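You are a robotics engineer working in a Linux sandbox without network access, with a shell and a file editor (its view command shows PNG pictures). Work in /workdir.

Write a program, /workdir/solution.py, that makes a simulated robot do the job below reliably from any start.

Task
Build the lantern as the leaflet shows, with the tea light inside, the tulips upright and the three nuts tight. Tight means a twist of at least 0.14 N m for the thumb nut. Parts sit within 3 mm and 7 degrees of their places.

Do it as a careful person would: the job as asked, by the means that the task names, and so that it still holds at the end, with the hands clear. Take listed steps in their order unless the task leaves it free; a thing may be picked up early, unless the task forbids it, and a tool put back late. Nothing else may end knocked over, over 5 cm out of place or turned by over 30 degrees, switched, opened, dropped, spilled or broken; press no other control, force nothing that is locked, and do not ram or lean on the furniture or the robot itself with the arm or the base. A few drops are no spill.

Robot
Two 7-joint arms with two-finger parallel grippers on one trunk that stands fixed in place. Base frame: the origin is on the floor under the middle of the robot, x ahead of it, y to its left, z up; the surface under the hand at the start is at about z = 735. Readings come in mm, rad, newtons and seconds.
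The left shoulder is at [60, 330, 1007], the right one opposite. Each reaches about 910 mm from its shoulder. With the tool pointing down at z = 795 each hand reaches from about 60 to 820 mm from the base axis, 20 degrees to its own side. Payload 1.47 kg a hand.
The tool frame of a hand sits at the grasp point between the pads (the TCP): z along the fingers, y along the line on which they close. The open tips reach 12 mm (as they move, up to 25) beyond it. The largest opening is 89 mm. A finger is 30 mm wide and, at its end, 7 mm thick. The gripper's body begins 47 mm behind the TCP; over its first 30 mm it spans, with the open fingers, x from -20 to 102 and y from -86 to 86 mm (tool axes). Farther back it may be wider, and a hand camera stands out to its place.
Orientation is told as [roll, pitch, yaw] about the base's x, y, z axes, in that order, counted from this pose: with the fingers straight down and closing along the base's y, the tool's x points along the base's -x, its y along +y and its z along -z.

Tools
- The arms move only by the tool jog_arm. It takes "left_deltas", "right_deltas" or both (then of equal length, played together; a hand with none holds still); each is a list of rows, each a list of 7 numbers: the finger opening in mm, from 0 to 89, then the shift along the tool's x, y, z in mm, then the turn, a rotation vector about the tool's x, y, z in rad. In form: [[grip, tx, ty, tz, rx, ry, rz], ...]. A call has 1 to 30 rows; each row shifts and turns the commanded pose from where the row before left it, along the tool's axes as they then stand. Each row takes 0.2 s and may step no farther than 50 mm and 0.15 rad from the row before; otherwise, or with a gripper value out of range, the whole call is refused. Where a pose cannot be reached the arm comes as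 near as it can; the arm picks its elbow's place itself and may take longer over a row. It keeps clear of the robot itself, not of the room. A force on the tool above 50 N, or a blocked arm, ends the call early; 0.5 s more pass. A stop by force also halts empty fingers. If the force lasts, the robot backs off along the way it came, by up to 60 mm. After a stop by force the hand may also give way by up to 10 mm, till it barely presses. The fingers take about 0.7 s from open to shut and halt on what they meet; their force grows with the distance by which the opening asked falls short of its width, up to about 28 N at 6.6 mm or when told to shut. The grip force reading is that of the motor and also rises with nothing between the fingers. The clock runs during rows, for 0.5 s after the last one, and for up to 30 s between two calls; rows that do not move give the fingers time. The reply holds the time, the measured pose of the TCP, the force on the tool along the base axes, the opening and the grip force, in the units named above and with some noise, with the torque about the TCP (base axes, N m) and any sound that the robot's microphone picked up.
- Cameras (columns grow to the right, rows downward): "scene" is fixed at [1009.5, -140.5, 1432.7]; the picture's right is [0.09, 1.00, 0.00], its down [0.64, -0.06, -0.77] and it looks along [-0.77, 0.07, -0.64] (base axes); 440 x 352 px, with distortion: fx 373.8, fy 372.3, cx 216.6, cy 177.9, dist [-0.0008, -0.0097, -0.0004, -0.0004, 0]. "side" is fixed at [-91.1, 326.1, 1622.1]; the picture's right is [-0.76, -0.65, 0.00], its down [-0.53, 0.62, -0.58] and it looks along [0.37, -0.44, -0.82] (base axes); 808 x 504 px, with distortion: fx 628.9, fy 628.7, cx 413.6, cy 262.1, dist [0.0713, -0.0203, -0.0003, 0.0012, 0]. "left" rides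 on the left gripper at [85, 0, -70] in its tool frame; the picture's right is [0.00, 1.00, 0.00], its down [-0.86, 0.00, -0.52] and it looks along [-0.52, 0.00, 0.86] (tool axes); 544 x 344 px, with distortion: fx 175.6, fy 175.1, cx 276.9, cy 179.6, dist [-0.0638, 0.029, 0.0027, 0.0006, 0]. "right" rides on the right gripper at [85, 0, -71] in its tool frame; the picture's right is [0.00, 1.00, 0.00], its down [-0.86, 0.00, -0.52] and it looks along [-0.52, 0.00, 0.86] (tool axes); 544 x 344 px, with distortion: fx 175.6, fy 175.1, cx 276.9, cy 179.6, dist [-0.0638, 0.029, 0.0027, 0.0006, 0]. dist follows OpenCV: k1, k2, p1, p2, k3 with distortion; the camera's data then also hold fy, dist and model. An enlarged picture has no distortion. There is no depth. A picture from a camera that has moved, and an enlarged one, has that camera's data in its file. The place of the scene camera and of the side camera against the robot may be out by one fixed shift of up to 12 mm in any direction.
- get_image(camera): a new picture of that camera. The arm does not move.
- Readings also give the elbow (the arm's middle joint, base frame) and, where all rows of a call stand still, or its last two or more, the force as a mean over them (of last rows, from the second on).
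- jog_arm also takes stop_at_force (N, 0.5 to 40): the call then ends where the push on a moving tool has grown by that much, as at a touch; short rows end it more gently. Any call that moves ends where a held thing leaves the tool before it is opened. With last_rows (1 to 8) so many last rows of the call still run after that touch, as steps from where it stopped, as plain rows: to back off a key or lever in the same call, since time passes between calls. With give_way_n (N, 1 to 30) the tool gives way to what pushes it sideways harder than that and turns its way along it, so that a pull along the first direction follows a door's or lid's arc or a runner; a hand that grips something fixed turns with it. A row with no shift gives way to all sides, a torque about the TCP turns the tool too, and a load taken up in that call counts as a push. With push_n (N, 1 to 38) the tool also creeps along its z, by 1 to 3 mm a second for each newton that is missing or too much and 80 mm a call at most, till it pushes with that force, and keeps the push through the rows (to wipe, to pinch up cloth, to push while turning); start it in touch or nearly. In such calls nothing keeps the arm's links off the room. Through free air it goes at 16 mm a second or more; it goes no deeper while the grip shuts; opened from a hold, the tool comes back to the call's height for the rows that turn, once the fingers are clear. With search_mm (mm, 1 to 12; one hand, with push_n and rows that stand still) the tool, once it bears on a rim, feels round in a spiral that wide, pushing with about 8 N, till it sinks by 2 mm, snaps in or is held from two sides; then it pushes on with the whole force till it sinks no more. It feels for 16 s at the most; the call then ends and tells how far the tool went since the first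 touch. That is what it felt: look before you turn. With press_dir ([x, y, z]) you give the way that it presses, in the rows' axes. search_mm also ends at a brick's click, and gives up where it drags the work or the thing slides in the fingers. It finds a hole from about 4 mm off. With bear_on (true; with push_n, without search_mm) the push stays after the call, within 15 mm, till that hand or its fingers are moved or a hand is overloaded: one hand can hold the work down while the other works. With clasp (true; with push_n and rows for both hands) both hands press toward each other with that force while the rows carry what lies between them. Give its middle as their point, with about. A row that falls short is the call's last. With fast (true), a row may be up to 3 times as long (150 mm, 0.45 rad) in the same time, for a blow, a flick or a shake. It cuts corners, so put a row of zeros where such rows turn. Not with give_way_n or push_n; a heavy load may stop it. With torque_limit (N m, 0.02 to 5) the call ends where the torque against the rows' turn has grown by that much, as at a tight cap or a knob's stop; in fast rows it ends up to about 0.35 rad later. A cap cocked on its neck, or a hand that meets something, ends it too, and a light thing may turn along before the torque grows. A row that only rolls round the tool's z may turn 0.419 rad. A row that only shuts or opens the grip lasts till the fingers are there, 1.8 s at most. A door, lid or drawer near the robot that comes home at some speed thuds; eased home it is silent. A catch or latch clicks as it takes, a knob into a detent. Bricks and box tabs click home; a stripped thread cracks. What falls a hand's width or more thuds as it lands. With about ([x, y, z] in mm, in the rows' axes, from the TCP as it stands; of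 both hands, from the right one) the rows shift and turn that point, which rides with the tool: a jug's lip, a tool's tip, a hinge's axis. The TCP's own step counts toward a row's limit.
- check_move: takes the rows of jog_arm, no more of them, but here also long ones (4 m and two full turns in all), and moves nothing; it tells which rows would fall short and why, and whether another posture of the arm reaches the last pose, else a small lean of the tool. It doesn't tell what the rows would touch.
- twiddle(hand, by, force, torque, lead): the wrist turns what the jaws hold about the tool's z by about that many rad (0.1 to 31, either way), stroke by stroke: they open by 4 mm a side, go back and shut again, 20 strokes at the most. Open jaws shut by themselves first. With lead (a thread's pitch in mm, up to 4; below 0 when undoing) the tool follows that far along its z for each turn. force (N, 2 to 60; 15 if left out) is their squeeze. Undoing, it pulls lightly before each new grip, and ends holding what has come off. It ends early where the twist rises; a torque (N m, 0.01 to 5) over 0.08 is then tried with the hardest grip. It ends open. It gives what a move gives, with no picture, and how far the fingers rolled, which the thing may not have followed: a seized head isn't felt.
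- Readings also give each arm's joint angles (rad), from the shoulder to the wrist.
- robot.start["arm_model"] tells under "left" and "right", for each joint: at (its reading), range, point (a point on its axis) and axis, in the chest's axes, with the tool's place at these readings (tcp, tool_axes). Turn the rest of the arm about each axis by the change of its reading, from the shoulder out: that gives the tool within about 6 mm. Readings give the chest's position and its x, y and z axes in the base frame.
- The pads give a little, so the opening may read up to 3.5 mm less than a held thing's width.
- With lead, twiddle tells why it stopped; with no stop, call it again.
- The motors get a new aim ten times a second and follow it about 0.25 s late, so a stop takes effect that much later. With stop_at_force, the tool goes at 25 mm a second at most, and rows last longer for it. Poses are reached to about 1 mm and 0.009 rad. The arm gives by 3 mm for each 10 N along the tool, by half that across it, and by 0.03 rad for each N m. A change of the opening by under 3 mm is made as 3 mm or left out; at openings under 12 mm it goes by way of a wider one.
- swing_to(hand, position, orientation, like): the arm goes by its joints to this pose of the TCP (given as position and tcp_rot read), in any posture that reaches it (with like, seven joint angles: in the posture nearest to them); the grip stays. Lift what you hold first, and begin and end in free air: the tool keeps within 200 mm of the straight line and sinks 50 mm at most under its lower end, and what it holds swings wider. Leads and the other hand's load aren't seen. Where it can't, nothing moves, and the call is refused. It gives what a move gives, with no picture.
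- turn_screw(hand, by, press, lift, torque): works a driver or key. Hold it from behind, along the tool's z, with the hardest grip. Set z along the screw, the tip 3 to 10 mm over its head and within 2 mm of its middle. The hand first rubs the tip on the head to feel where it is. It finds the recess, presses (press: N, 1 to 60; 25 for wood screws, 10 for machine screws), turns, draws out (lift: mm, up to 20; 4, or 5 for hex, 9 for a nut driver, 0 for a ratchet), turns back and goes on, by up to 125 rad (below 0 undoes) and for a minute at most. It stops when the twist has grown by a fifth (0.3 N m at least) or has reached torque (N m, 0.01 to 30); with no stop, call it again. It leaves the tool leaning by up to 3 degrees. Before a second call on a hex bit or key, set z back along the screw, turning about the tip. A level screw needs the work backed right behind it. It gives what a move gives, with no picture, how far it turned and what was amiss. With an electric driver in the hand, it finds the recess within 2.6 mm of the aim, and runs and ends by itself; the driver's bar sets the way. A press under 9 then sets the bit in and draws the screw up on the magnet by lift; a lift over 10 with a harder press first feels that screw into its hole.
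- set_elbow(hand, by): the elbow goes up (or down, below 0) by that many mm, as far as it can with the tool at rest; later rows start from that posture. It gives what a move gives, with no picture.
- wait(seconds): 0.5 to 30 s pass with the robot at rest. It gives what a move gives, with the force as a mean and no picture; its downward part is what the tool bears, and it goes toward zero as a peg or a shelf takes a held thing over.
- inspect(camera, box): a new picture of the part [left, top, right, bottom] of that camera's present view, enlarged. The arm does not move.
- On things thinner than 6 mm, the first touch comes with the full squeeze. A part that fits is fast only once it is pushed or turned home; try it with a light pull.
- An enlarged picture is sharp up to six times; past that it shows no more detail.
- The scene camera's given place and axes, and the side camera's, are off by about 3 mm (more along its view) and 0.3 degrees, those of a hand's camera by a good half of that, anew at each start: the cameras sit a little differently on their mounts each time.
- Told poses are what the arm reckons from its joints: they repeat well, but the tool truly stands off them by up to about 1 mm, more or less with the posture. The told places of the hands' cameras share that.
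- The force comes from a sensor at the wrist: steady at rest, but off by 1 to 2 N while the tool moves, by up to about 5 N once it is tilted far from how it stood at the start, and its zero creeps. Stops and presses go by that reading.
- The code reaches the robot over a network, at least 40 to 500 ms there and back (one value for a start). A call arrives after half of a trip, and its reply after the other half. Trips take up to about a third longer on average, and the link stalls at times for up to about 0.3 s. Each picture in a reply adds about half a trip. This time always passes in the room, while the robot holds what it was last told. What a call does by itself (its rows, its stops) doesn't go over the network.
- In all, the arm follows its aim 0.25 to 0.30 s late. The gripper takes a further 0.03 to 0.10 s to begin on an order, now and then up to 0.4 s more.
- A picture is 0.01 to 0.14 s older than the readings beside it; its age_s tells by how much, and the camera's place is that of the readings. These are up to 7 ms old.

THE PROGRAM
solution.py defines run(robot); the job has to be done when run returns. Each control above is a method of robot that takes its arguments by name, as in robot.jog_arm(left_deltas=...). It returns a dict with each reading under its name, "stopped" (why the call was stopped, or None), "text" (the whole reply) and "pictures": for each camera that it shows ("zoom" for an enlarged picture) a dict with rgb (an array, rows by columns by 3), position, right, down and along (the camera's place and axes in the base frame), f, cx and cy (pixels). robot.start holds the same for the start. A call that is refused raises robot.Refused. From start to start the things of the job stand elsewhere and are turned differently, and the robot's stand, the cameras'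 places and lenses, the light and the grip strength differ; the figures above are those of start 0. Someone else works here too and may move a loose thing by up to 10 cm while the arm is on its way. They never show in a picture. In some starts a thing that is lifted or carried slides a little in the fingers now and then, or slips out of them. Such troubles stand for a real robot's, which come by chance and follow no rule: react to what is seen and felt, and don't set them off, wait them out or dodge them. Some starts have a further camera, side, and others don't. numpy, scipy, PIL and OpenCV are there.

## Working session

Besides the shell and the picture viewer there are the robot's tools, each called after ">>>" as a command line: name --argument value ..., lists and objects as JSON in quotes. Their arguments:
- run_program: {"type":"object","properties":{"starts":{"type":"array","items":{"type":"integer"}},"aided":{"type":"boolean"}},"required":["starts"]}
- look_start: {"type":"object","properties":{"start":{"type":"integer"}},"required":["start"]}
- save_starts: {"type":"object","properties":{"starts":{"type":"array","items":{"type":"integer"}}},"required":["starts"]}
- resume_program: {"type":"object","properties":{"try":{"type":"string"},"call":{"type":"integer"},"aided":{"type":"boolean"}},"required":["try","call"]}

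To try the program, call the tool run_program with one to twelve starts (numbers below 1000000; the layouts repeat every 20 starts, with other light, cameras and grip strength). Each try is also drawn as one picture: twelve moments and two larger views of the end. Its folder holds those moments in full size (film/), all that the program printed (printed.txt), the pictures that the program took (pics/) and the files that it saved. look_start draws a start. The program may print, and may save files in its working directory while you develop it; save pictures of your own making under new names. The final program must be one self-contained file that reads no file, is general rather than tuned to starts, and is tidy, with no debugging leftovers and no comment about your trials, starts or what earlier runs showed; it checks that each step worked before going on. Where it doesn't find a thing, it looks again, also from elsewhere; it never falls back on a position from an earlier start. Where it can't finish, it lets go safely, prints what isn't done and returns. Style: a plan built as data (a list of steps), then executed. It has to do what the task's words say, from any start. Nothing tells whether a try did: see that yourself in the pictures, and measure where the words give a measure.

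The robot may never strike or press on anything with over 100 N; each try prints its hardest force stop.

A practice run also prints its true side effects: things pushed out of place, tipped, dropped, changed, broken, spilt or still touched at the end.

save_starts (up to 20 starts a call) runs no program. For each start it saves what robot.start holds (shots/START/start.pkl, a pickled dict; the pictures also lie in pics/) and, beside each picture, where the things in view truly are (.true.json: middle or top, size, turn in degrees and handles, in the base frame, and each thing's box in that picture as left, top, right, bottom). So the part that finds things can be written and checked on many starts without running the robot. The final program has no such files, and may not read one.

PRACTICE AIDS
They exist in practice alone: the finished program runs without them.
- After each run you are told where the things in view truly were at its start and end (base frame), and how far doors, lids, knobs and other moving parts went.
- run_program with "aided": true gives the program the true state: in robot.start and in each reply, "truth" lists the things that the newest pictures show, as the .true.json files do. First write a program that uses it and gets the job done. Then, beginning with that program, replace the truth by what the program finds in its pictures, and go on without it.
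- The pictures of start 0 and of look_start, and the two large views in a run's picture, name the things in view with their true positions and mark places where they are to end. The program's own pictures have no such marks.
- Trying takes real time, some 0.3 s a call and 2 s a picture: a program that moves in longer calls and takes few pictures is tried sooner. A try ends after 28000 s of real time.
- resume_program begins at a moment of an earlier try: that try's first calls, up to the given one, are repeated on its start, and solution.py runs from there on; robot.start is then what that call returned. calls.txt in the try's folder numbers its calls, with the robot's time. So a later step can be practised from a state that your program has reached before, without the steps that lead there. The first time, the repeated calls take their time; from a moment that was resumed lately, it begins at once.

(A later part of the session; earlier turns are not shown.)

```bash
cd /workdir; cat src/20_vision.py src/25_bench.py
```

```text
# ------------------------------------------------------------------ vision

def sample(image, uv):
    uv = np.asarray(uv, np.float32)
    return cv2.remap(image, uv[..., 0], uv[..., 1], cv2.INTER_LINEAR,
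                     borderMode=cv2.BORDER_REPLICATE)


def hull(points):
    return cv2.convexHull(np.float32(points).reshape(-1, 2))[:, 0]


def patches(mask):
    """The outlines of a mask's patches, leaving out holes and specks."""
    contours, _ = cv2.findContours(np.uint8(mask), cv2.RETR_LIST, cv2.CHAIN_APPROX_SIMPLE)
    return [contour for contour in contours if cv2.contourArea(contour, oriented=True) < -25]


def likeness(a, b):
    """The share that the convex hulls of two sets of pixels have in common."""
    a, b = hull(a), hull(b)
    common = max(cv2.intersectConvexConvex(a, b)[0], 0.0)
    return common / max(cv2.contourArea(a) + cv2.contourArea(b) - common, 1.0)


class View:
    """One picture with its camera; hand cameras also know the fingers in it."""

    def __init__(self, picture, tool=None, opening=None, mount=STILL):
        self.rgb = np.asarray(picture["rgb"], np.float32)
        self.focal = np.array([picture["f"], picture.get("fy", picture["f"])])
        self.middle = np.array([picture["cx"], picture["cy"]]) - 0.5
        self.lens = np.asarray(picture.get("dist", np.zeros(5)), float)
        axes = np.column_stack([picture[k] for k in ("right", "down", "along")])
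        self.told = shift(picture["position"]) @ twist(rotation_vector(axes))
        self.pose = self.told @ mount
        self.tool, self.opening = tool, opening

    @property
    def eye(self):
        return self.pose[:3, 3]

    def project(self, points):
        p = (np.asarray(points, float) - self.eye) @ self.pose[:3, :3]
        x, y = np.moveaxis(p[..., :2] / np.maximum(p[..., 2:], 1.0), -1, 0)
        k1, k2, p1, p2, k3 = self.lens
        r2 = np.minimum(x * x + y * y, 9.0)
        radial = 1 + r2 * (k1 + r2 * (k2 + r2 * k3))
        bent = np.stack([x * radial + 2 * p1 * x * y + p2 * (r2 + 2 * x * x),
                         y * radial + 2 * p2 * x * y + p1 * (r2 + 2 * y * y)], -1)
        return bent * self.focal + self.middle

    def on_level(self, pixel, z):
        """Where the ray through a pixel meets the height z."""
        seen = ((np.asarray(pixel, float) - self.middle) / self.focal).reshape(1, 1, 2)
        ray = self.pose[:3, :3] @ np.append(cv2.undistortPoints(seen, np.eye(3), self.lens), 1)
        return self.eye + ray * (z - self.eye[2]) / ray[2]

    def pixels_per_mm(self, point):
        return self.focal[0] / max((point - self.eye) @ self.pose[:3, 2], 1.0)

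    def shows(self, points):
        """Which points lie in the picture and not behind the gripper."""
        uv = self.project(points)
        shown = np.all((uv > 3) & (uv < np.array(self.rgb.shape[1::-1]) - 4), -1)
        if self.tool is not None:
            eye = apply(inverse(self.tool), self.eye)
            rays = apply(inverse(self.tool), points) - eye + 1e-9
            for low, high in gripper_boxes(self.opening)[:-1]:
                a, b = (low - eye) / rays, (high - eye) / rays
                enter, leave = np.minimum(a, b).max(-1), np.maximum(a, b).min(-1)
                shown &= (enter > leave) | (enter > 1) | (leave < 0)
        return shown

    @cached_property
    def masks(self):
        """Where the picture has each colour; the board's green tells the light."""
        def shades(rgb):
            return cv2.split(cv2.cvtColor(np.float32(rgb / 255), cv2.COLOR_RGB2HSV))

        smooth = cv2.GaussianBlur(self.rgb, (0, 0), 0.8)
        hue, depth, light = shades(smooth)
        green = (abs(hue - 135) < 50) & (abs(depth - 0.26) < 0.14) & (light > 0.1)
        if green.mean() > 0.05:
            hue, depth, light = shades(smooth * BOARD_GREEN / np.median(smooth[green], 0))
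        even = cv2.morphologyEx(light, cv2.MORPH_GRADIENT, np.ones((3, 3))) < 0.08
        masks = {
            "green": (abs(hue - 135) < 35) & (depth > 0.12) & (light > 0.15),
            "brass": (abs(hue - 66) < 29) & (depth > 0.3) | (abs(hue - 30) < 15) & (depth > 0.6),
            "blue": (abs(hue - 222) < 28) & (depth > 0.3) & (light > 0.12),
            "white": cv2.dilate(np.uint8((depth < 0.2) & (light > 0.55) & even), np.ones((2, 2))),
            "dark": ((abs(hue - 135) > 50) | (depth < 0.08)) & (depth < 0.35) & (light < 0.45)}
        for colour, mask in masks.items():
            masks[colour] = cv2.medianBlur(np.uint8(mask), 3 if colour == "white" else 5)
        for outline in patches(masks["blue"]):
            cv2.fillConvexPoly(masks["blue"], cv2.convexHull(outline), 1)
        masks["blue"] &= ~masks["green"]
        for colour in ("brass", "blue", "dark"):
            cv2.drawContours(masks[colour], patches(masks[colour]), -1, 1, cv2.FILLED)
        return masks

    @cached_property
    def evidence(self):
        """Per colour and pixel: 1 for a new part's being there, down to -1 against it."""
        against = -0.4 - 0.6 * self.masks["green"]
        return {colour: np.pad(np.float32(np.where(mask, 1, against))[1:-1, 1:-1], 1)
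                for colour, mask in self.masks.items()}

    def silhouette(self, points, margin=0):
        outline = np.int32(np.rint(hull(np.clip(self.project(points), -5000, 5000))))
        mask = cv2.fillConvexPoly(np.zeros(self.rgb.shape[:2], np.uint8), outline, 1)
        return cv2.polylines(mask, [outline], True, 1, 1 + 2 * margin) > 0

    def explain(self, colour, points):
        """Strikes out the pixels that a known thing accounts for."""
        inside = self.silhouette(points, 2)
        for shade, evidence in self.evidence.items():
            evidence[inside & ((evidence < 0) | (shade == colour))] = -0.12

    def weigh(self, colour, points):
        """Pixels for and against a thing, all of its pixels, and the colour's share round it."""
        evidence = self.evidence[colour]
        inside = evidence[self.silhouette(points)]
        fringe = evidence[self.silhouette(points, 5) & ~self.silhouette(points, 2)]
        spill = np.sum(fringe > 0) / max(len(fringe), 1)
        return np.sum(inside > 0), -inside[inside < 0].sum(), len(inside), spill

    def outline(self, edges, pose, count):
        """Evenly spread points on the visible edges, their pixels and normals."""
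        rays = apply(inverse(pose), self.eye) - edges[:, 0:3]
        first, second = ((edges[:, k:k + 3] * rays).sum(1) > 0 for k in (6, 9))
        edges = edges[np.where(edges[:, 12] > 0, first | second, first ^ second)]
        edges = edges[self.shows(apply(pose, edges[:, 0:3]))]
        points = apply(pose, edges[:, 0:3])
        uv = self.project(points)
        along = self.project(points + edges[:, 3:6] @ pose[:3, :3].T) - uv
        if len(points) > count:
            run = np.cumsum(np.linalg.norm(along, axis=1))
            pick = np.searchsorted(run, (np.arange(count) + 0.5) * run[-1] / count)
            points, uv, along = points[pick], uv[pick], along[pick]
        return points, uv, unit(along[:, ::-1] * [1, -1])

    def edge_offsets(self, uv, normals, reach):
        """How far along each normal the picture has an edge, and how clearly."""
        span = int(reach) + 4
        steps = np.arange(-span, span + 1)
        lines = uv[:, None] + steps[:, None] * normals[:, None]
        along = (normals[:, ::-1] * [1, -1])[:, None]
        strips = np.array([sample(self.rgb, lines + k * along) for k in (-2, -1, 0, 1, 2)])
        across = np.linalg.norm(gaussian_filter1d(strips.mean(0), 1.0, 1, order=1), axis=2)
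        slant = np.linalg.norm(gaussian_filter1d(strips[3:].mean(0) - strips[:2].mean(0), 1.0, 1),
                               axis=2) / 3
        left, mid, right = across[:, :-2], across[:, 1:-1], across[:, 2:]
        steps = steps[1:-1]
        peak = (mid >= left) & (mid > right) & (np.abs(steps) <= reach)
        strength = np.maximum(mid - slant[:, 1:-1], 0) * peak
        best = np.argmax(np.sqrt(strength) * np.exp(-(steps / reach) ** 2), 1)
        a, b, c, strength = (v[np.arange(len(uv)), best] for v in (left, mid, right, strength))
        fine = np.clip(0.5 * (a - c) / np.minimum(a - 2 * b + c, -1e-6), -0.5, 0.5)
        return steps[best] + fine, strength ** 2 / (strength ** 2 + EDGE_CONTRAST ** 2)

    def edge_field(self, scale):
        """Edge directions (doubled angles) of the picture shrunk by a scale."""
        small = cv2.resize(self.rgb, None, fx=scale, fy=scale, interpolation=cv2.INTER_AREA)
        small = cv2.GaussianBlur(small, (0, 0), 0.7)
        gx, gy = (cv2.Scharr(small, cv2.CV_32F, k, 1 - k) / 32 for k in (1, 0))
        xx, yy, xy = (gx * gx).sum(2), (gy * gy).sum(2), (gx * gy).sum(2)
        energy = 0.5 * (xx + yy + cv2.dilate(xx + yy, np.ones((3, 3))))
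        return np.stack([xx - yy, 2 * xy]) / (energy + (1.5 * EDGE_CONTRAST) ** 2)


def best(fits, count=None):
    """The best of some (score, pose) pairs, or a list of the best few."""
    ranked = sorted(fits, key=lambda fit: -fit[0])
    return ranked[:count] if count else ranked[0]


def sweep(view, edges, poses, middle, reach, grain):
    """Slides each pose over the picture to where it fits best; gives (score, pose) pairs."""
    centres = [apply(pose, middle) for pose in poses]
    density = view.pixels_per_mm(np.mean(centres, 0))
    scale = min(1.0, 1 / (density * grain))
    span = max(1, int(reach * density * scale))
    padded = np.pad(view.edge_field(scale), [(0, 0), (span, span + 2), (span, span + 2)])
    windows = sliding_window_view(padded, (2 * span + 1, 2 * span + 1), (1, 2))
    found = []
    for pose, centre in zip(poses, centres):
        _, uv, n = view.outline(edges, pose, 160)
        u, v = np.rint((uv + 0.5) * scale - 0.5).astype(int).T
        doubled = np.float32([n[:, 0] ** 2 - n[:, 1] ** 2, 2 * n[:, 0] * n[:, 1]])
        scores = np.tensordot(doubled, windows[:, v, u], 2) / max(len(uv), 20)
        row, column = np.unravel_index(scores.argmax(), scores.shape)
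        pixel = view.project(centre) + np.array([column - span, row - span]) / scale
        found.append((float(scores.max()), shift(view.on_level(pixel, centre[2]) - centre) @ pose))
    return found


def crossing(views, sightings):
    """The point nearest to the rays from the cameras through the sightings."""
    rays = [unit(point - view.eye) for view, point in zip(views, sightings)]
    across = [1.001 * np.eye(3) - np.outer(ray, ray) for ray in rays]
    return np.linalg.solve(sum(across), sum(a @ point for a, point in zip(across, sightings)))


def edge_equations(view, edges, pose, reach):
    """Per edge point: place, direction and size of its misfit (mm), and weight."""
    points, uv, normals = view.outline(edges, pose, 400)
    if len(points) < 10:
        return np.zeros((0, 3)), np.zeros((0, 3)), np.zeros(0), np.zeros(0)
    slope = np.stack([((view.project(points + 0.1 * axis) - uv) * normals).sum(1) / 0.1
                      for axis in (X, Y, Z)], 1)
    density = np.linalg.norm(slope, axis=1)
    reach = max(2.0, reach * np.median(density))
    offsets, clarity = view.edge_offsets(uv, normals, reach)
    weights = clarity / (1 + (2.5 * offsets / reach) ** 2) ** 2
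    return points, unit(slope), offsets / density, weights / len(points)


def refine(views, edges, pose, middle, freedom, axes=STILL, reach=2.0):
    """Fits a pose to the edges in the views; gives (share of edges met, pose).

    freedom tells how far the pose may well be off, along (mm) and about
    (degrees) the given axes.
    """
    sigma = np.r_[freedom[:3], np.radians(freedom[3:])]
    frame, moved, score = axes[:3, :3], np.zeros(6), 0.0
    for window in np.geomspace(reach, 0.5, 8).tolist() + [0.5] * 3:
        centre = apply(pose, middle)
        normal, pull, score = np.diag(sigma ** -2), -moved / sigma ** 2, 0.0
        for view in views:
            points, ways, misfit, weights = edge_equations(view, edges, pose, window)
            rows = np.hstack([ways @ frame, np.cross(points - centre, ways) @ frame])
            weighted = rows.T * weights / FIT_NOISE ** 2
            normal, pull = normal + weighted @ rows, pull + weighted @ misfit
            score += weights.sum() / len(views)
        step = np.linalg.solve(normal, pull)
        moved += step
        pose = shift(frame @ step[:3]) @ about(centre, twist(frame @ step[3:])) @ pose
    return score, pose


def match(views, kind, guesses, reach, grain):
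    slid = [sweep(view, kind.edges, guesses, kind.middle, reach, grain) for view in views]
    fits = []
    for pairs in sorted(zip(*slid), key=lambda pairs: -sum(score for score, _ in pairs))[:5]:
        middles = [apply(pose, kind.middle) for _, pose in pairs]
        pose = shift(crossing(views, middles) - middles[0]) @ pairs[0][1]
        freedom = [5, 5, 5, 10, 10, 10 if kind.period else FIXED]
        fits.append(refine(views, kind.edges, pose, kind.middle, freedom, pose, 2 * grain))
    return best(fits)


def locate(views, kind, guesses, reach):
    """Finds a part near one of the guessed poses in views from two sides: (score, pose)."""
    fit = match(views, kind, guesses, reach, 0.4 + kind.size / 80)
    tips = np.arange(-2, 3) / kind.size
    rolls = np.arange(-1, 2) / kind.radius if kind.period else [0]
    for step in (4.5, 2.5, 1.2):
        nudged = [fit[1] @ about(kind.middle, twist(step * np.array(nudge)))
                  for nudge in product(tips, tips, rolls)]
        fit = best([fit, match(views, kind, nudged, 2 + step, 0.2 + step / 8)])
    return fit


def locate_held(view, kind, pose, hold):
    """Finds a held part that may have slid down or sagged between the pads: (score, pose)."""
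    pivot = (pose @ hold.frame)[:3, 3]
    x, y, _ = (apply(pose, kind.middle) - pivot) @ view.tool[:3, :3]
    sag = 30 if abs(x) > 6 else 8 if abs(y) > 6 else 0
    axis = 0 if abs(y) > 6 else 1
    edges = kind.marks if hold is kind.holds[0] else kind.edges
    slides = np.arange(-4, kind.height - hold.frame[2, 3] + hold.overlap, 0.7)
    guesses = [raised(about(pivot, turn(view.tool[:3, axis], tip)) @ pose, -slide)
               for slide, tip in product(slides, np.arange(-sag, sag + 0.1, 1.0))]
    freedom = [0.5, 0.5, 2, 0.3, 0.3, 2 if kind.period else FIXED]
    freedom[3 + axis] += sag / 10
    return best(refine([view], edges, guess, kind.middle, freedom, view.tool, 0.8)
                for _, guess in best(sweep(view, edges, guesses, kind.middle, 1.2, 0.4), 4))


def cover(views, kind, seeds):
    """The pose in which a part covers most of its colour, found by trial and error."""
    chance, count = np.random.default_rng(0), 1500
    spots, turns = chance.choice(seeds, count), Rotation.random(count, chance)
    for step in np.geomspace(0.4, 0.02, 16):
        spots = spots + chance.normal(0, 0.6 * step * kind.size, (count, 3))
        turns = Rotation.from_rotvec(chance.normal(0, step, (count, 3))) * turns
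        points = (kind.body - kind.middle) @ turns.inv().as_matrix() + spots[:, None]
        scores = np.minimum(points[..., 2].min(1) - TABLE, 0) * 10
        for view in views:
            uv = view.project(points)
            spread = (uv - uv.mean(1, keepdims=True)) / view.pixels_per_mm(seeds[0])
            area = np.sqrt(abs(np.linalg.det(spread.swapaxes(1, 2) @ spread))) / uv.shape[1]
            scores += area * sample(view.evidence[kind.colour], uv).mean(1)
        fittest = np.repeat(np.argsort(-scores)[:count // 6], 6)
        spots, turns = spots[fittest], turns[fittest]
    return shift(spots[0]) @ twist(turns[0].as_rotvec()) @ shift(-kind.middle)


def colour_share(views, kind, pose):
    """How much of a part's outline is filled with its colour, and how much of its fringe."""
    counts = [view.weigh(kind.colour, apply(pose, kind.shell)) for view in views]
    pro, con, _, spill = np.mean(counts, 0)
    return pro / (pro + con + 10), spill


def tulip_up(views, kind, pose):
    """A panel's pose, turned so that the green leaves are at its foot."""
    def green(pose):
        leaves = apply(pose, list(product((-11, -9, -7, 7, 9, 11), [0], range(18, 29, 2))))
        rgb = np.vstack([sample(view.rgb, view.project(leaves[None]))[0] for view in views]) + 5
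        return np.mean(rgb[:, 1] / rgb.sum(1))

    return max(pose, pose @ kind.flip, key=green)


def fit_mount(views, sightings):
    """The camera's error on its mount, and the true place of a point seen in all views."""
    rays = [unit(apply(inverse(view.pose), point)) for view, point in zip(views, sightings)]

    def errors(x):
        mount = shift(x[3:6]) @ twist(x[6:] / 1000)
        misses = [np.cross(ray, apply(inverse(view.told @ mount), x[:3]))
                  for view, ray in zip(views, rays)]
        return np.r_[np.ravel(misses) / 0.15, x[3:6] / 1.5, x[6:] / 3.0]

    x = least_squares(errors, np.r_[sightings[0], np.zeros(6)], loss="soft_l1", f_scale=2.0).x
    return shift(x[3:6]) @ twist(x[6:] / 1000), x[:3]


# --------------------------------------------------------------- the bench

class Bench:
    """What is known of the board and of the things on and beside it."""

    def __init__(self):
        self.top = TABLE + BOARD_THICKNESS
        self.board, self.half = None, None
        self.lantern = None
        self.loose, self.fitted, self.holders, self.refuted = [], [], [], []

    @property
    def skyline(self):
        """The height of the lantern's top as it stands."""
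        return max([self.top + LONG_ROD] + [part.points[:, 2].max() for part in self.fitted])

    def lifted(self, kind, pose):
        """The pose, raised till the part clears all that stands on the board."""
        return raised(pose, max(0, self.skyline + max(CARRY, kind.bite) - apply(pose, kind.points)[:, 2].min()))

    def find_board(self, views):
        """Fits a rectangle round the green in the views, with its x across and away."""
        corners = []
        for view in views:
            green = [hull(outline) for outline in patches(view.masks["green"])]
            largest = max(map(cv2.contourArea, green), default=0)
            corners += [view.on_level(pixel, self.top)[:2] for outline in green
                        if cv2.contourArea(outline) > 0.08 * largest for pixel in outline]
        if not corners:
            raise Trouble("the board is not to be seen")
        centre, sides, yaw = cv2.minAreaRect(np.float32(corners))
        self.board = shift(centre, self.top) @ turn(Z, wrap(yaw + 90 * (sides[0] > sides[1]), 180))
        self.half = np.sort(sides) / 2

    def overhang(self, points):
        """How far the points lie outside the board; below 0 on it."""
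        return (abs(apply(inverse(self.board), points)[..., :2]) - self.half).max(-1)

    def across(self, point):
        """How far a point lies to the left of the board's middle."""
        return apply(inverse(self.board), point)[1]

    def ground(self, points, margin=0.0):
        return self.top - BOARD_THICKNESS * (self.overhang(points) > margin)

    def rested(self, kind, stance, view, pixel):
        """The pose of a part that lies in this stance with its middle seen at a pixel."""
        stance = stance @ shift(-kind.middle)
        points = apply(stance, kind.edges[:, :3])
        spot = view.on_level(pixel, self.top - points[:, 2].min())
        height = (self.ground(spot + points, -4.0) - points[:, 2]).max()
        return shift(view.on_level(pixel, height)) @ stance

    def recognise(self, view, outline, kind):
        """The poses in which a part that lies as usual would make this patch of colour."""
        pixel, fits = cv2.minAreaRect(outline)[0], []
        for upright in (True, False):
            poses = [self.rested(kind, stance, view, pixel) for stance in kind.attitudes
                     if (stance[2, 2] > 0.999) == upright]
            alike = [(likeness(outline, view.project(apply(pose, kind.shell))), pose) for pose in poses]
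            alike = [(share, pose) for share, pose in best(alike, 30) if share > 0.25]
            if alike:
                shares, poses = zip(*alike)
                slid = sweep(view, kind.edges, poses, kind.middle, 5 + kind.size / 4, 1.0)
                fits.append(best((share * score, pose) for share, (score, pose) in zip(shares, slid)))
        return [pose for _, pose in fits]

    def search(self, views, view, outline, kind):
        """The pose in which a part that lies anyhow would make this patch of colour."""
        pixel = cv2.minAreaRect(outline)[0]
        seeds = [view.on_level(pixel, self.top + height) for height in range(0, 130, 10)]
        views = [other for other in views if other.shows(seeds[2])]
        return [locate(views, kind, [cover(views, kind, seeds)], 6)[1]] if len(views) > 1 else []

    def judge(self, views, kind, pose):
        """A supposed part, with how well its edges and its colour show in the views."""
        views = [view for view in views if view.shows(apply(pose, kind.body)).mean() > 0.7]
        if not views:
            return Part(kind, pose, 0)
        freedom = [3, 3, 1, 1, 1, 3 if kind.period else FIXED]
        score, pose = refine(views, kind.edges, pose, kind.middle, freedom, reach=3.0)
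        share, spill = colour_share(views, kind, pose)
        doubts = sum(other.kind is kind and distance(other.middle, apply(pose, kind.middle)) < 15
                     for other in self.refuted)
        return Part(kind, pose, score * (1 - spill) * share ** 2 * 0.6 ** doubts)

    def is_new(self, views, part):
        """Whether a part shows where no known one does, and can lie there."""
        counts = [view.weigh(part.kind.colour, apply(part.pose, part.kind.shell)) for view in views]
        taken = any(other.kind.contains(apply(inverse(other.pose), part.middle))
                    for other in self.loose + self.fitted if other.kind is not RING)
        return not taken and self.bears(part) and any(pro > 0.4 * size for pro, _, size, _ in counts)

    def clues(self, views, kind):
        """The unexplained patches of a kind's colour and about its size, the largest first."""
        found = []
        for view in views:
            for outline in patches(view.evidence[kind.colour] > 0):
                spot = view.on_level(cv2.minAreaRect(outline)[0], self.top + 15)
                share = cv2.contourArea(outline) / (kind.size * view.pixels_per_mm(spot)) ** 2
                if 0.1 < share < 5 and self.within_bounds(spot):
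                    found.append((share, (view, outline)))
        return [clue for _, clue in best(found, 99)]

    def discount(self, views, parts):
        """Strikes the base and some known parts out of the views."""
        for view in views:
            view.explain("dark", apply(self.lantern, BASE[BASE[:, 2] < 20, :3]))
            for part in parts:
                view.explain(part.kind.colour, part.points)

    def pinpoint(self, views, part):
        """Fits a part to close views of where it was thought to lie; tells whether it is there."""
        def merit(fit):
            return fit[0] * colour_share(views, kind, fit[1])[0] ** 2

        kind = part.kind
        self.discount(views, [other for other in self.loose + self.fitted if other.upright
                              and distance(other.middle, part.middle) > 0.5 * kind.size])
        guesses = [shift(part.middle) @ stance @ shift(-kind.middle) for stance in kind.attitudes]
        fits = [locate(views, kind, [part.pose] + guesses, 8 + kind.size / 3)]
        if merit(fits[0]) < 0.3 or abs(fits[0][1][2, 2]) < 0.99:
            fits += [locate(views, kind, [cover(views, kind, [part.middle + up * Z])], 8)
                     for up in (0, 15)]
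        score, pose = max(fits, key=merit)
        share, _ = colour_share(views, kind, pose)
        if kind.sheet:
            pose = tulip_up(views, kind, pose)
        elif kind.reversible and pose[2, 2] < 0:
            pose = pose @ kind.flip
        found = self.settled(Part(kind, pose))
        log('measure', kind.name, score, share, pose, 'moved', found.middle - part.middle, true_offset(kind, found.pose), keep=(kind.name, part.pose, pose))
        if score < 0.28 or share < 0.45 or not self.bears(found):
            return False
        part.pose = found.pose
        return True

    def settled(self, part):
        """The part, made level if it stands or lies nearly so."""
        kind, pose = part.kind, part.pose
        face, floor = pose[:3, 1] * np.sign(pose[2, 1]), self.ground(part.middle)
        if angle(pose[:3, 2], Z) < (1.5 if kind is RING else 7 if kind.sheet else 5):
            pivot = (pose @ kind.holds[0].frame)[:3, 3]
            pose = about(pivot, align(pose[:3, 2], Z)) @ pose
        elif kind.sheet and angle(face, Z) < 10 and part.middle[2] < floor + 4:
            pose = about(part.middle, align(face, Z)) @ pose
            pose = raised(pose, floor + 1 - part.middle[2])
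        elif not kind.period:
            pose = pose @ turn(Z, heading(pose[2, :2]))
        elif kind is POST and part.middle[2] < floor + 12:
            pose = pose @ turn(Z, wrap(heading(pose[2, :2]), 30))
        return Part(kind, pose)

    def take_stock(self, views):
        """Finds the loose parts in the views: the plain ones first, fallen ones last."""
        self.discount(views, self.fitted)
        supposed, self.loose = [self.judge(views, part.kind, part.pose) for part in self.loose], []
        for least in (0.25, 0.18, 0.08):
            for kind in filter(self.lacks, KINDS):
                clues = self.clues(views, kind)
                poses = [pose for clue in clues for pose in self.recognise(*clue, kind)]
                if least < 0.2:
                    poses += [pose for clue in clues[:5] for pose in self.search(views, *clue, kind)]
                supposed += [self.judge(views, kind, pose) for pose in poses]
            for part in sorted(supposed, key=lambda part: -part.merit):
                if part.merit > least and self.lacks(part.kind) and self.is_new(views, part):
                    self.loose.append(part)
                    for view in views:
                        view.explain(part.kind.colour, part.points)
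        return supposed  #DEV

    def bears(self, part):
        """Whether the bench or the lantern could hold a part up where it is."""
        highest = LONG_ROD + 10 if self.on_lantern(part) else 20
        return self.within_bounds(part.middle) and -8 < self.headroom(part.points, -4.0) < highest

    def lacks(self, kind):
        return sum(part.kind is kind for part in self.loose + self.fitted) < KINDS[kind]

    def confirm(self, part):
        """Forgets whatever else was thought to lie where this part is."""
        self.loose[:] = [other for other in self.loose if other is part
                         or not part.kind.contains(apply(inverse(part.pose), other.middle))]

    def on_lantern(self, part):
        return distance(part.middle[:2], self.lantern[:2, 3]) < 100

    def within_bounds(self, point):
        x, y, _ = apply(inverse(self.board), point)
        return -self.half[0] - 55 < x < self.half[0] + 25 and abs(y) < self.half[1] + TABLE_MARGIN

    def obstacles(self, part, near, strays=True):
        """Points on all that stands near a place, but for the given part."""
        leaflet = [(self.half[0] + 3 + 0.6 * max(0, z - 30), y, z)
                   for z in range(0, 240, 15) for y in range(-300, 400, 15)]
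        others = [other for other in self.loose
                  if other is not part and (strays or not self.on_lantern(other))]
        points = np.vstack([apply(self.lantern, BASE_AND_JIG), apply(self.board, leaflet),
                            *(other.points for other in others + self.fitted if other is not part),
                            *(other.holder for other in others), *self.holders])
        return points[np.linalg.norm(points - near, axis=1) < 330]

    def free_spot(self, part, shoulder):
        """A roomy place on the board, near the part and handy for an arm."""
        def worth(spot):
            obstacles = self.obstacles(part, spot)
            gaps = np.linalg.norm((obstacles - spot)[:, :2], axis=1) - (obstacles - spot)[:, 2] / 4
            room = min(gaps.min(initial=999), 25 - self.overhang(spot), part.kind.size + 70)
            stretch = max(0.0, abs(distance(spot[:2], shoulder[:2]) - 450) - 130)
            return room - distance(spot, part.middle) / 20 - stretch / 2

        steps = [np.arange(part.kind.size + 5 - half, half - part.kind.size, 20) for half in self.half]
        return max(apply(self.board, list(product(*steps, [0]))), key=worth)

    def headroom(self, points, margin=2.0):
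        return float((points[:, 2] - self.ground(points, margin)).min())
```

```bash
cd /workdir; cat src/30_hand.py src/40_moves.py
```

```text
# ------------------------------------------------------------------- hands

@dataclass
class Load:
    """What a hand holds: the part as it lay, its pose in the tool's frame, and its width."""

    part: Part
    hold: Hold
    held: np.ndarray
    width: float


class Hand:
    """One arm with its gripper and camera."""

    def __init__(self, robot, name):
        self.robot, self.name = robot, name
        self.side = 1 if name == "left" else -1
        self.yaw = 180 - 90 * self.side
        self.model = {k: np.array(v) for k, v in robot.start["arm_model"][name].items()}
        self.chest = shift(robot.start["chest position"])
        self.shoulder = apply(self.chest, self.model["point"][0])
        self.mount, self.lantern = STILL, None
        self.load = None
        self.reading = robot.start
        self.aim, self.grip = self.pose, min(self.opening, WIDE_OPEN)
        self.wide = View(robot.get_image(camera=name)["pictures"][name])
        self.camera = inverse(self.pose) @ self.wide.told

    @property
    def pose(self):
        rotation = Rotation.from_euler("xyz", self.reading[self.name + "_tcp_rot"])
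        position = self.reading[self.name + "_position"]
        return shift(position) @ twist(rotation.as_rotvec()) @ FINGERS_DOWN

    @property
    def opening(self):
        return float(self.reading[self.name + "_width"])

    @property
    def force(self):
        return np.array(self.reading[self.name + "_force"], float)

    @property
    def facing(self):
        return heading(self.aim[:3, 1]) - 90

    @property
    def downward(self):
        """The way down, in the axes of the rows."""
        return (-self.aim[2, :3]).tolist()

    def note(self, reply):
        """Takes in a reply, and follows the robot where it has reset its aim."""
        self.reading = reply
        error = inverse(self.aim) @ self.pose
        if (reply["stopped"] or np.linalg.norm(error[:3, 3]) > 4
                or np.linalg.norm(rotation_vector(error)) > 0.03):
            self.aim = self.pose
        if self.load and self.opening < max(self.load.width - 9, 0.4 * self.load.width):
            self.load = None
            raise Trouble("it slipped out of the fingers")
        return reply["stopped"]

    def placing(self, pose):
        """The tool's pose that gives the held part this pose."""
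        return pose @ inverse(self.load.held)

    def above(self, pose):
        """How far the held part is above a pose."""
        return (self.pose @ self.load.held)[2, 3] - pose[2, 3]

    def forward(self, joints):
        """The tool's pose and the elbow's place at the given joint angles."""
        model, chain = self.model, [self.chest]
        for point, axis, change in zip(model["point"], unit(model["axis"]), joints - model["at"]):
            chain.append(chain[-1] @ about(point, twist(axis * change)))
        tool = shift(model["tcp"])
        tool[:3, :3] = model["tool_axes"].T
        return chain[-1] @ tool, apply(chain[3], model["point"][3])

    def posture(self, pose):
        """Joint angles for a pose with the elbow up and tucked in, or None."""
        def errors(joints):
            tool, elbow = self.forward(joints)
            jut = max(0.0, self.side * (elbow[1] - self.shoulder[1]) + ELBOW_TUCK)
            return np.r_[tool[:3, 3] - pose[:3, 3], 100 * rotation_vector(tool @ inverse(pose)),
                         0.05 * jut, 0.5 * joints[2]]

        cramped = distance(apply(pose, -150 * Z)[:2], self.shoulder[:2] * [1, -1]) < 270
        if cramped or not 200 < distance(apply(pose, -WRIST * Z), self.shoulder) < 730:
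            return None
        low, high = self.model["range"].T + [[0.12], [-0.12]]
        low[1:4], high[2] = (-1.3, -0.8, 0.7), 0.8
        bearing = heading(apply(pose, -WRIST * Z) - self.shoulder)
        roll = wrap(heading(pose[:3, 1]) + 90 - bearing)
        first = [-self.side * np.radians(bearing), 0.0, 0.0, 2.0, 0.0, 1.2, np.radians(roll)]
        first[6] *= self.side
        fit = least_squares(errors, np.clip(first, low + 0.01, high - 0.01), bounds=(low, high),
                            max_nfev=40, ftol=1e-4)
        jutting = self.side * self.forward(fit.x)[1][1] > max(340, self.side * pose[1, 3])
        return None if jutting or np.linalg.norm(fit.fun[:6]) > 1.0 else fit.x

    def swing(self, pose):
        """Goes by the joints, which also puts the elbow back where it belongs."""
        joints = self.posture(pose)
        if joints is None:
            raise OutOfReach("the place is out of reach")
        angles = Rotation.from_matrix((pose @ FINGERS_DOWN)[:3, :3]).as_euler("xyz")
        try:
            reply = self.robot.swing_to(hand=self.name, position=pose[:3, 3].tolist(),
                                        orientation=angles.tolist(), like=joints.tolist())
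        except self.robot.Refused as refusal:
            raise OutOfReach(f"the arm cannot swing there ({refusal})") from None
        self.aim = pose
        if self.note(reply):
            raise Trouble(reply["stopped"])

    def rows_to(self, pose, pace):
        step = inverse(self.aim) @ pose
        spin = rotation_vector(step)
        count = int(np.ceil(max(np.linalg.norm(step[:3, 3]) / pace, np.linalg.norm(spin) / 0.13, 1)))
        rows = [[self.grip, *(step[:3, 3] @ twist(spin * k / count)[:3, :3] / count), *spin / count]
                for k in range(count)]
        self.aim = pose
        return rows

    def still(self, count):
        return [[self.grip, 0, 0, 0, 0, 0, 0]] * count

    def jog(self, rows, **options):
        """Plays rows; tells why they were stopped, or None."""
        for first in range(0, len(rows), 30):
            deltas = {self.name + "_deltas": np.array(rows[first:first + 30], float).tolist()}
            if self.note(self.robot.jog_arm(**deltas, **options)):
                return self.reading["stopped"]
        return None

    def move(self, *poses, pace=40.0):
        """Goes through free air along straight lines."""
        stopped = self.jog([row for pose in poses for row in self.rows_to(pose, pace) + self.still(1)])
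        if stopped or distance(self.pose[:3, 3], poses[-1][:3, 3]) > 5:
            raise Trouble(stopped or "the arm fell short")

    def feel(self, pose, force, pace=1.0):
        """Goes toward a pose until it touches something; tells whether it did."""
        return bool(self.jog(self.rows_to(pose, pace), stop_at_force=force))

        self.grip = float(np.clip(opening, 0, WIDE_OPEN))
        self.jog(self.still(2))

    def scrape_shut(self):
        """Shuts the fingers with their tips on the board, to catch something flat."""
        self.feel(raised(self.aim, -8), 3)
        log('floor', self.pose, self.force)
        self.grip = 0.0
        self.jog(self.still(4), push_n=2, press_dir=self.downward)
        self.aim = shift(self.pose[:3, 3]) @ attitude(self.aim)

    def twiddle(self, **options):
        """Turns what is between the fingers; tells why it was stopped, or None."""
        stopped = self.note(self.robot.twiddle(hand=self.name, **options))
        self.aim, self.grip = self.pose, self.opening
        return stopped

    def look(self, point=None, radius=None):
        """A picture: the whole view, or enlarged on a ball round a point."""
        self.note(self.robot.wait(seconds=0.6))
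        if point is None:
            reply, camera = self.robot.get_image(camera=self.name), self.name
        else:
            self.wide.pose = self.pose @ self.camera
            ray = unit(point - self.wide.eye)
            across = unit(np.cross(self.wide.pose[:3, 1], ray))
            rim = radius * np.array([across, np.cross(ray, across)])
            uv = self.wide.project(point + np.vstack([rim, -rim]))
            size = np.array(self.wide.rgb.shape[1::-1], float)
            half = size / 2 * np.clip((np.ptp(uv, axis=0) / size).max(), 1 / 6, 0.9)
            centre = np.clip((uv.min(0) + uv.max(0)) / 2, half, size - half)
            box = [int(v) for v in np.r_[centre - half, centre + half]]
            reply, camera = self.robot.inspect(camera=self.name, box=box), "zoom"
        return View(reply["pictures"][camera], self.pose, self.opening, self.mount)

    def viewpoint(self, point, stance, slant, away):
        """The tool pose that has a point so far from the camera, so far off the tool's z."""
        ray = turn(Y, -slant)[:3, 2]
        return shift(point) @ stance @ shift(-self.camera[:3, 3] - away * ray)

    def peer(self, eyes, point, radius):
        """Looks at a ball from the first of some places that can be reached."""
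        yaws = sorted(range(0, 360, 30),
                      key=lambda yaw: abs(wrap(yaw - self.facing)) + 0.8 * abs(yaw - 180))
        for eye, yaw in product(eyes, yaws):
            pose = shift(eye) @ pointing(yaw) @ shift(-self.camera[:3, 3])
            x, _, z = (point - eye) @ pose[:3, :3]
            if -0.8 < (x - radius) / z and (x + radius) / z < 0.22:
                with suppress(OutOfReach):
                    self.swing(pose)
                    return self.look(point, radius)
        raise OutOfReach("the camera cannot get a view of it")

    def settle(self, pose):
        """Goes to a pose and takes out what the arm is off by."""
        self.move(pose)
        for _ in range(3):
            self.jog(self.still(1))
            error = pose[:3, 3] - self.pose[:3, 3]
            if np.linalg.norm(error[:2]) < 0.6:
                break
            self.jog(self.rows_to(shift(error) @ self.aim, 10))


# --------------------------------------------------------- choosing a grip

FINGER_ROOMS, RELEASE_ROOM, FLOOR_GAP = (20.0, 10.0), 12.0, 1.2
HOPELESS = 35.0


@dataclass(frozen=True, eq=False)
class Move:
    """One way to take a part somewhere; the grip is the tool's pose in the part's frame."""

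    cost: float
    hand: Hand
    hold: Hold
    opening: float
    grip: np.ndarray
    origin: np.ndarray
    fitting: bool
    goal: np.ndarray = None

    def resembles(self, other):
        """At how many of its two ends the hand stands much as in the other move."""
        ends = zip((self.origin, self.goal), (other.origin, other.goal))
        changes = [inverse(a @ self.grip) @ b @ other.grip for a, b in ends]
        return sum(self.hand is other.hand and np.trace(change) > 3.7
                   and np.linalg.norm(change[:3, 3]) < 20 for change in changes)


def cheapest(moves):
    return sorted(moves, key=lambda move: move.cost)


class Planner:
    """Weighs the ways to take a part from where it lies to where it should go."""

    def __init__(self, bench, crew, part, seat, tried):
        self.bench, self.crew, self.tried = bench, crew, tried
        self.part, self.kind, self.seat = part, part.kind, seat
        self.hands = [hand for hand in crew if hand.side * bench.across(part.middle) > -200]

    def strain(self, hand, tool):
        """How awkward a pose is; the wrist should not stand out beside the board."""
        bench, arm = self.bench, apply(tool, -WRIST * Z) - hand.shoulder
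        roll = wrap(heading(tool[:3, 1]) + 90 - heading(arm)) + 35 * hand.side
        tip, wrist = (abs(bench.across(apply(tool, -back * Z))) for back in (0, WRIST))
        terms = [angle(tool[:3, 2], -Z) / 30, roll / 130, (np.linalg.norm(arm[:2]) - 430) / 200,
                 max(0.0, wrist - max(tip, bench.half[1])) / 15]
        return float(np.square(terms).sum())

    def crowding(self, tool, opening, obstacles):
        gap = clearance(tool, opening, obstacles)
        low = self.bench.headroom(apply(tool, gripper_points(opening))) < -0.1
        return np.inf if low or gap < 1.5 else max(0.0, 10 - gap) / 4

    def stances(self, fitting):
        """(cost, hold, the part's pose, the tool's pose) for each way to pinch the part."""
        found = {}
        for (rank, hold), pose in product(enumerate(self.kind.holds), self.part.likes):
            for lean in range(-180, 180, 15):
                tool = pose @ hold.tool(lean)
                if tool[2, 2] < -0.45 and (abs(lean) in hold.leans or not fitting):
                    balance = distance(hold.frame[:3, 3], self.kind.middle) / 30
                    cost = rank / 4 + abs(lean) / 15 if fitting else balance
                    found[tuple(np.round([*tool.flat, *pose[:, 2]], 2))] = cost, hold, pose, tool
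        return found.values()

    def off_floor(self, hold, tool):
        """Gives (cost, pose) for the tool, shifted till its tips clear the floor and still bite."""
        low = np.clip(-4 * tool[2, 0], -1, 1)
        for aside in (0, -7, 7):
            pose = tool @ shift(aside, 0, 0)
            corner = pose[:3, :3] @ [PAD * low + aside * abs(low), 0, hold.overlap]
            lack = -self.bench.headroom(apply(pose, gripper_points(hold.width)))
            spare = -corner[2] - lack - 0.9
            share = max(0.0, lack + min(FLOOR_GAP, spare / 2)) / -corner[2]
            if spare >= 0:
                yield share + abs(aside) / 10, shift(-share * corner) @ pose

    def picks(self, fitting):
        """The ways to take the part up, the easiest first."""
        obstacles = np.vstack([self.bench.obstacles(self.part, self.part.middle), self.part.points])
        found = []
        for cost, hold, pose, centred in self.stances(fitting):
            for room, (extra, tool) in product(FINGER_ROOMS, self.off_floor(hold, centred)):
                opening = min(hold.width + room, WIDE_OPEN)
                extra += self.crowding(tool, opening, obstacles)
                if extra < np.inf:
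                    found += [Move(cost + extra + self.strain(hand, tool), hand, hold, opening,
                                   inverse(pose) @ tool, pose, fitting) for hand in self.hands]
                if extra < 1.5:
                    break
        return cheapest(found)

    def choose(self, picks, goals, least):
        """The easiest move under a cost whose two ends are clear and within reach, or None."""
        choice = None
        for pick in picks:
            if pick.cost + 0.3 >= least or not self.reaches(pick, pick.origin):
                continue
            moves = [replace(pick, goal=goal,
                             cost=pick.cost + cost + self.strain(pick.hand, goal @ pick.grip))
                     for cost, goal in goals(pick)]
            for move in cheapest(moves)[:16]:
                cost = move.cost + 1.5 * sum(map(move.resembles, self.tried))
                if cost < least:
                    obstacles = self.bench.obstacles(self.part, move.goal[:3, 3], strays=False)
                    cost += self.crowding(move.goal @ move.grip, move.hold.release, obstacles)
                if cost < least and self.reaches(move, move.goal):
                    choice, least = replace(move, cost=cost), 0.9 * cost
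        return choice

    def reaches(self, move, pose):
        return all(move.hand.posture(end @ move.grip) is not None
                   for end in (pose, self.bench.lifted(self.kind, pose)))

    def best(self):
        """The better of going straight to the seat and of taking a new grip first, or None."""
        direct = self.to_seat()
        gain = direct.cost - (20 if self.kind.sheet else 4) if direct else HOPELESS
        return (self.to_rest(gain) if gain > 1 else None) or direct

    def to_seat(self):
        """A move that takes the part straight to its seat."""
        def goals(pick):
            return [(short / 30, raised(pick.hand.lantern @ self.seat @ spin, short))
                    for spin, short in product(self.kind.spins, pick.hold.short)]

        return self.choose(self.picks(fitting=True), goals, HOPELESS)

    def outlook(self, spot, bearing):
        """How hard a sheet will be to fit once it lies flat there, its top that way."""
        pose = shift(spot + Z) @ turn(Z, bearing + 90) @ turn(X, 90) @ shift(-self.kind.middle)
        bench = copy(self.bench)
        bench.loose = [part for part in bench.loose if part is not self.part]
        move = Planner(bench, self.crew, Part(self.kind, pose), self.seat, self.tried).to_seat()
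        return max(0.0, move.cost - 12) if move else 10

    def to_rest(self, least):
        """A move that leaves the part in a free place on the board, on its foot if it can."""
        kind = self.kind
        nearer = min(self.crew, key=lambda hand: distance(hand.shoulder, self.part.middle))
        spot = self.bench.free_spot(self.part, nearer.shoulder)
        outlooks = [self.outlook(spot, bearing) if kind.sheet else 0 for bearing in range(0, 360, 30)]

        def goals(pick):
            for lean, roll in product(range(-60, 61, 15), (0, -30, 30) if kind.sheet else (0,)):
                stance = turn(X, roll) @ pointing(0, lean) @ inverse(pick.grip)
                stance = attitude(stance) @ shift(-kind.middle)
                tilt = round(angle(stance[:3, 1 if kind.sheet else 2], Z))
                hang = -apply(stance, kind.edges[:, :3])[:, 2].min()
                tips = -apply(stance @ pick.grip, gripper_points(pick.hold.width))[:, 2].min()
                drop = max(0.0, tips - hang)
                if drop < 15 and (tilt <= kind.steady or tilt % 90 == 0):
                    cost = drop / 4 + tilt / (30 if tilt < 90 else 10)
                    for yaw in turned(360, 30):
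                        goal = shift(spot + (hang + drop) * Z) @ yaw @ stance
                        yield cost + outlooks[round(heading(goal[:3, 2]) / 30)], goal

        return self.choose(self.picks(fitting=False), goals, least)
```

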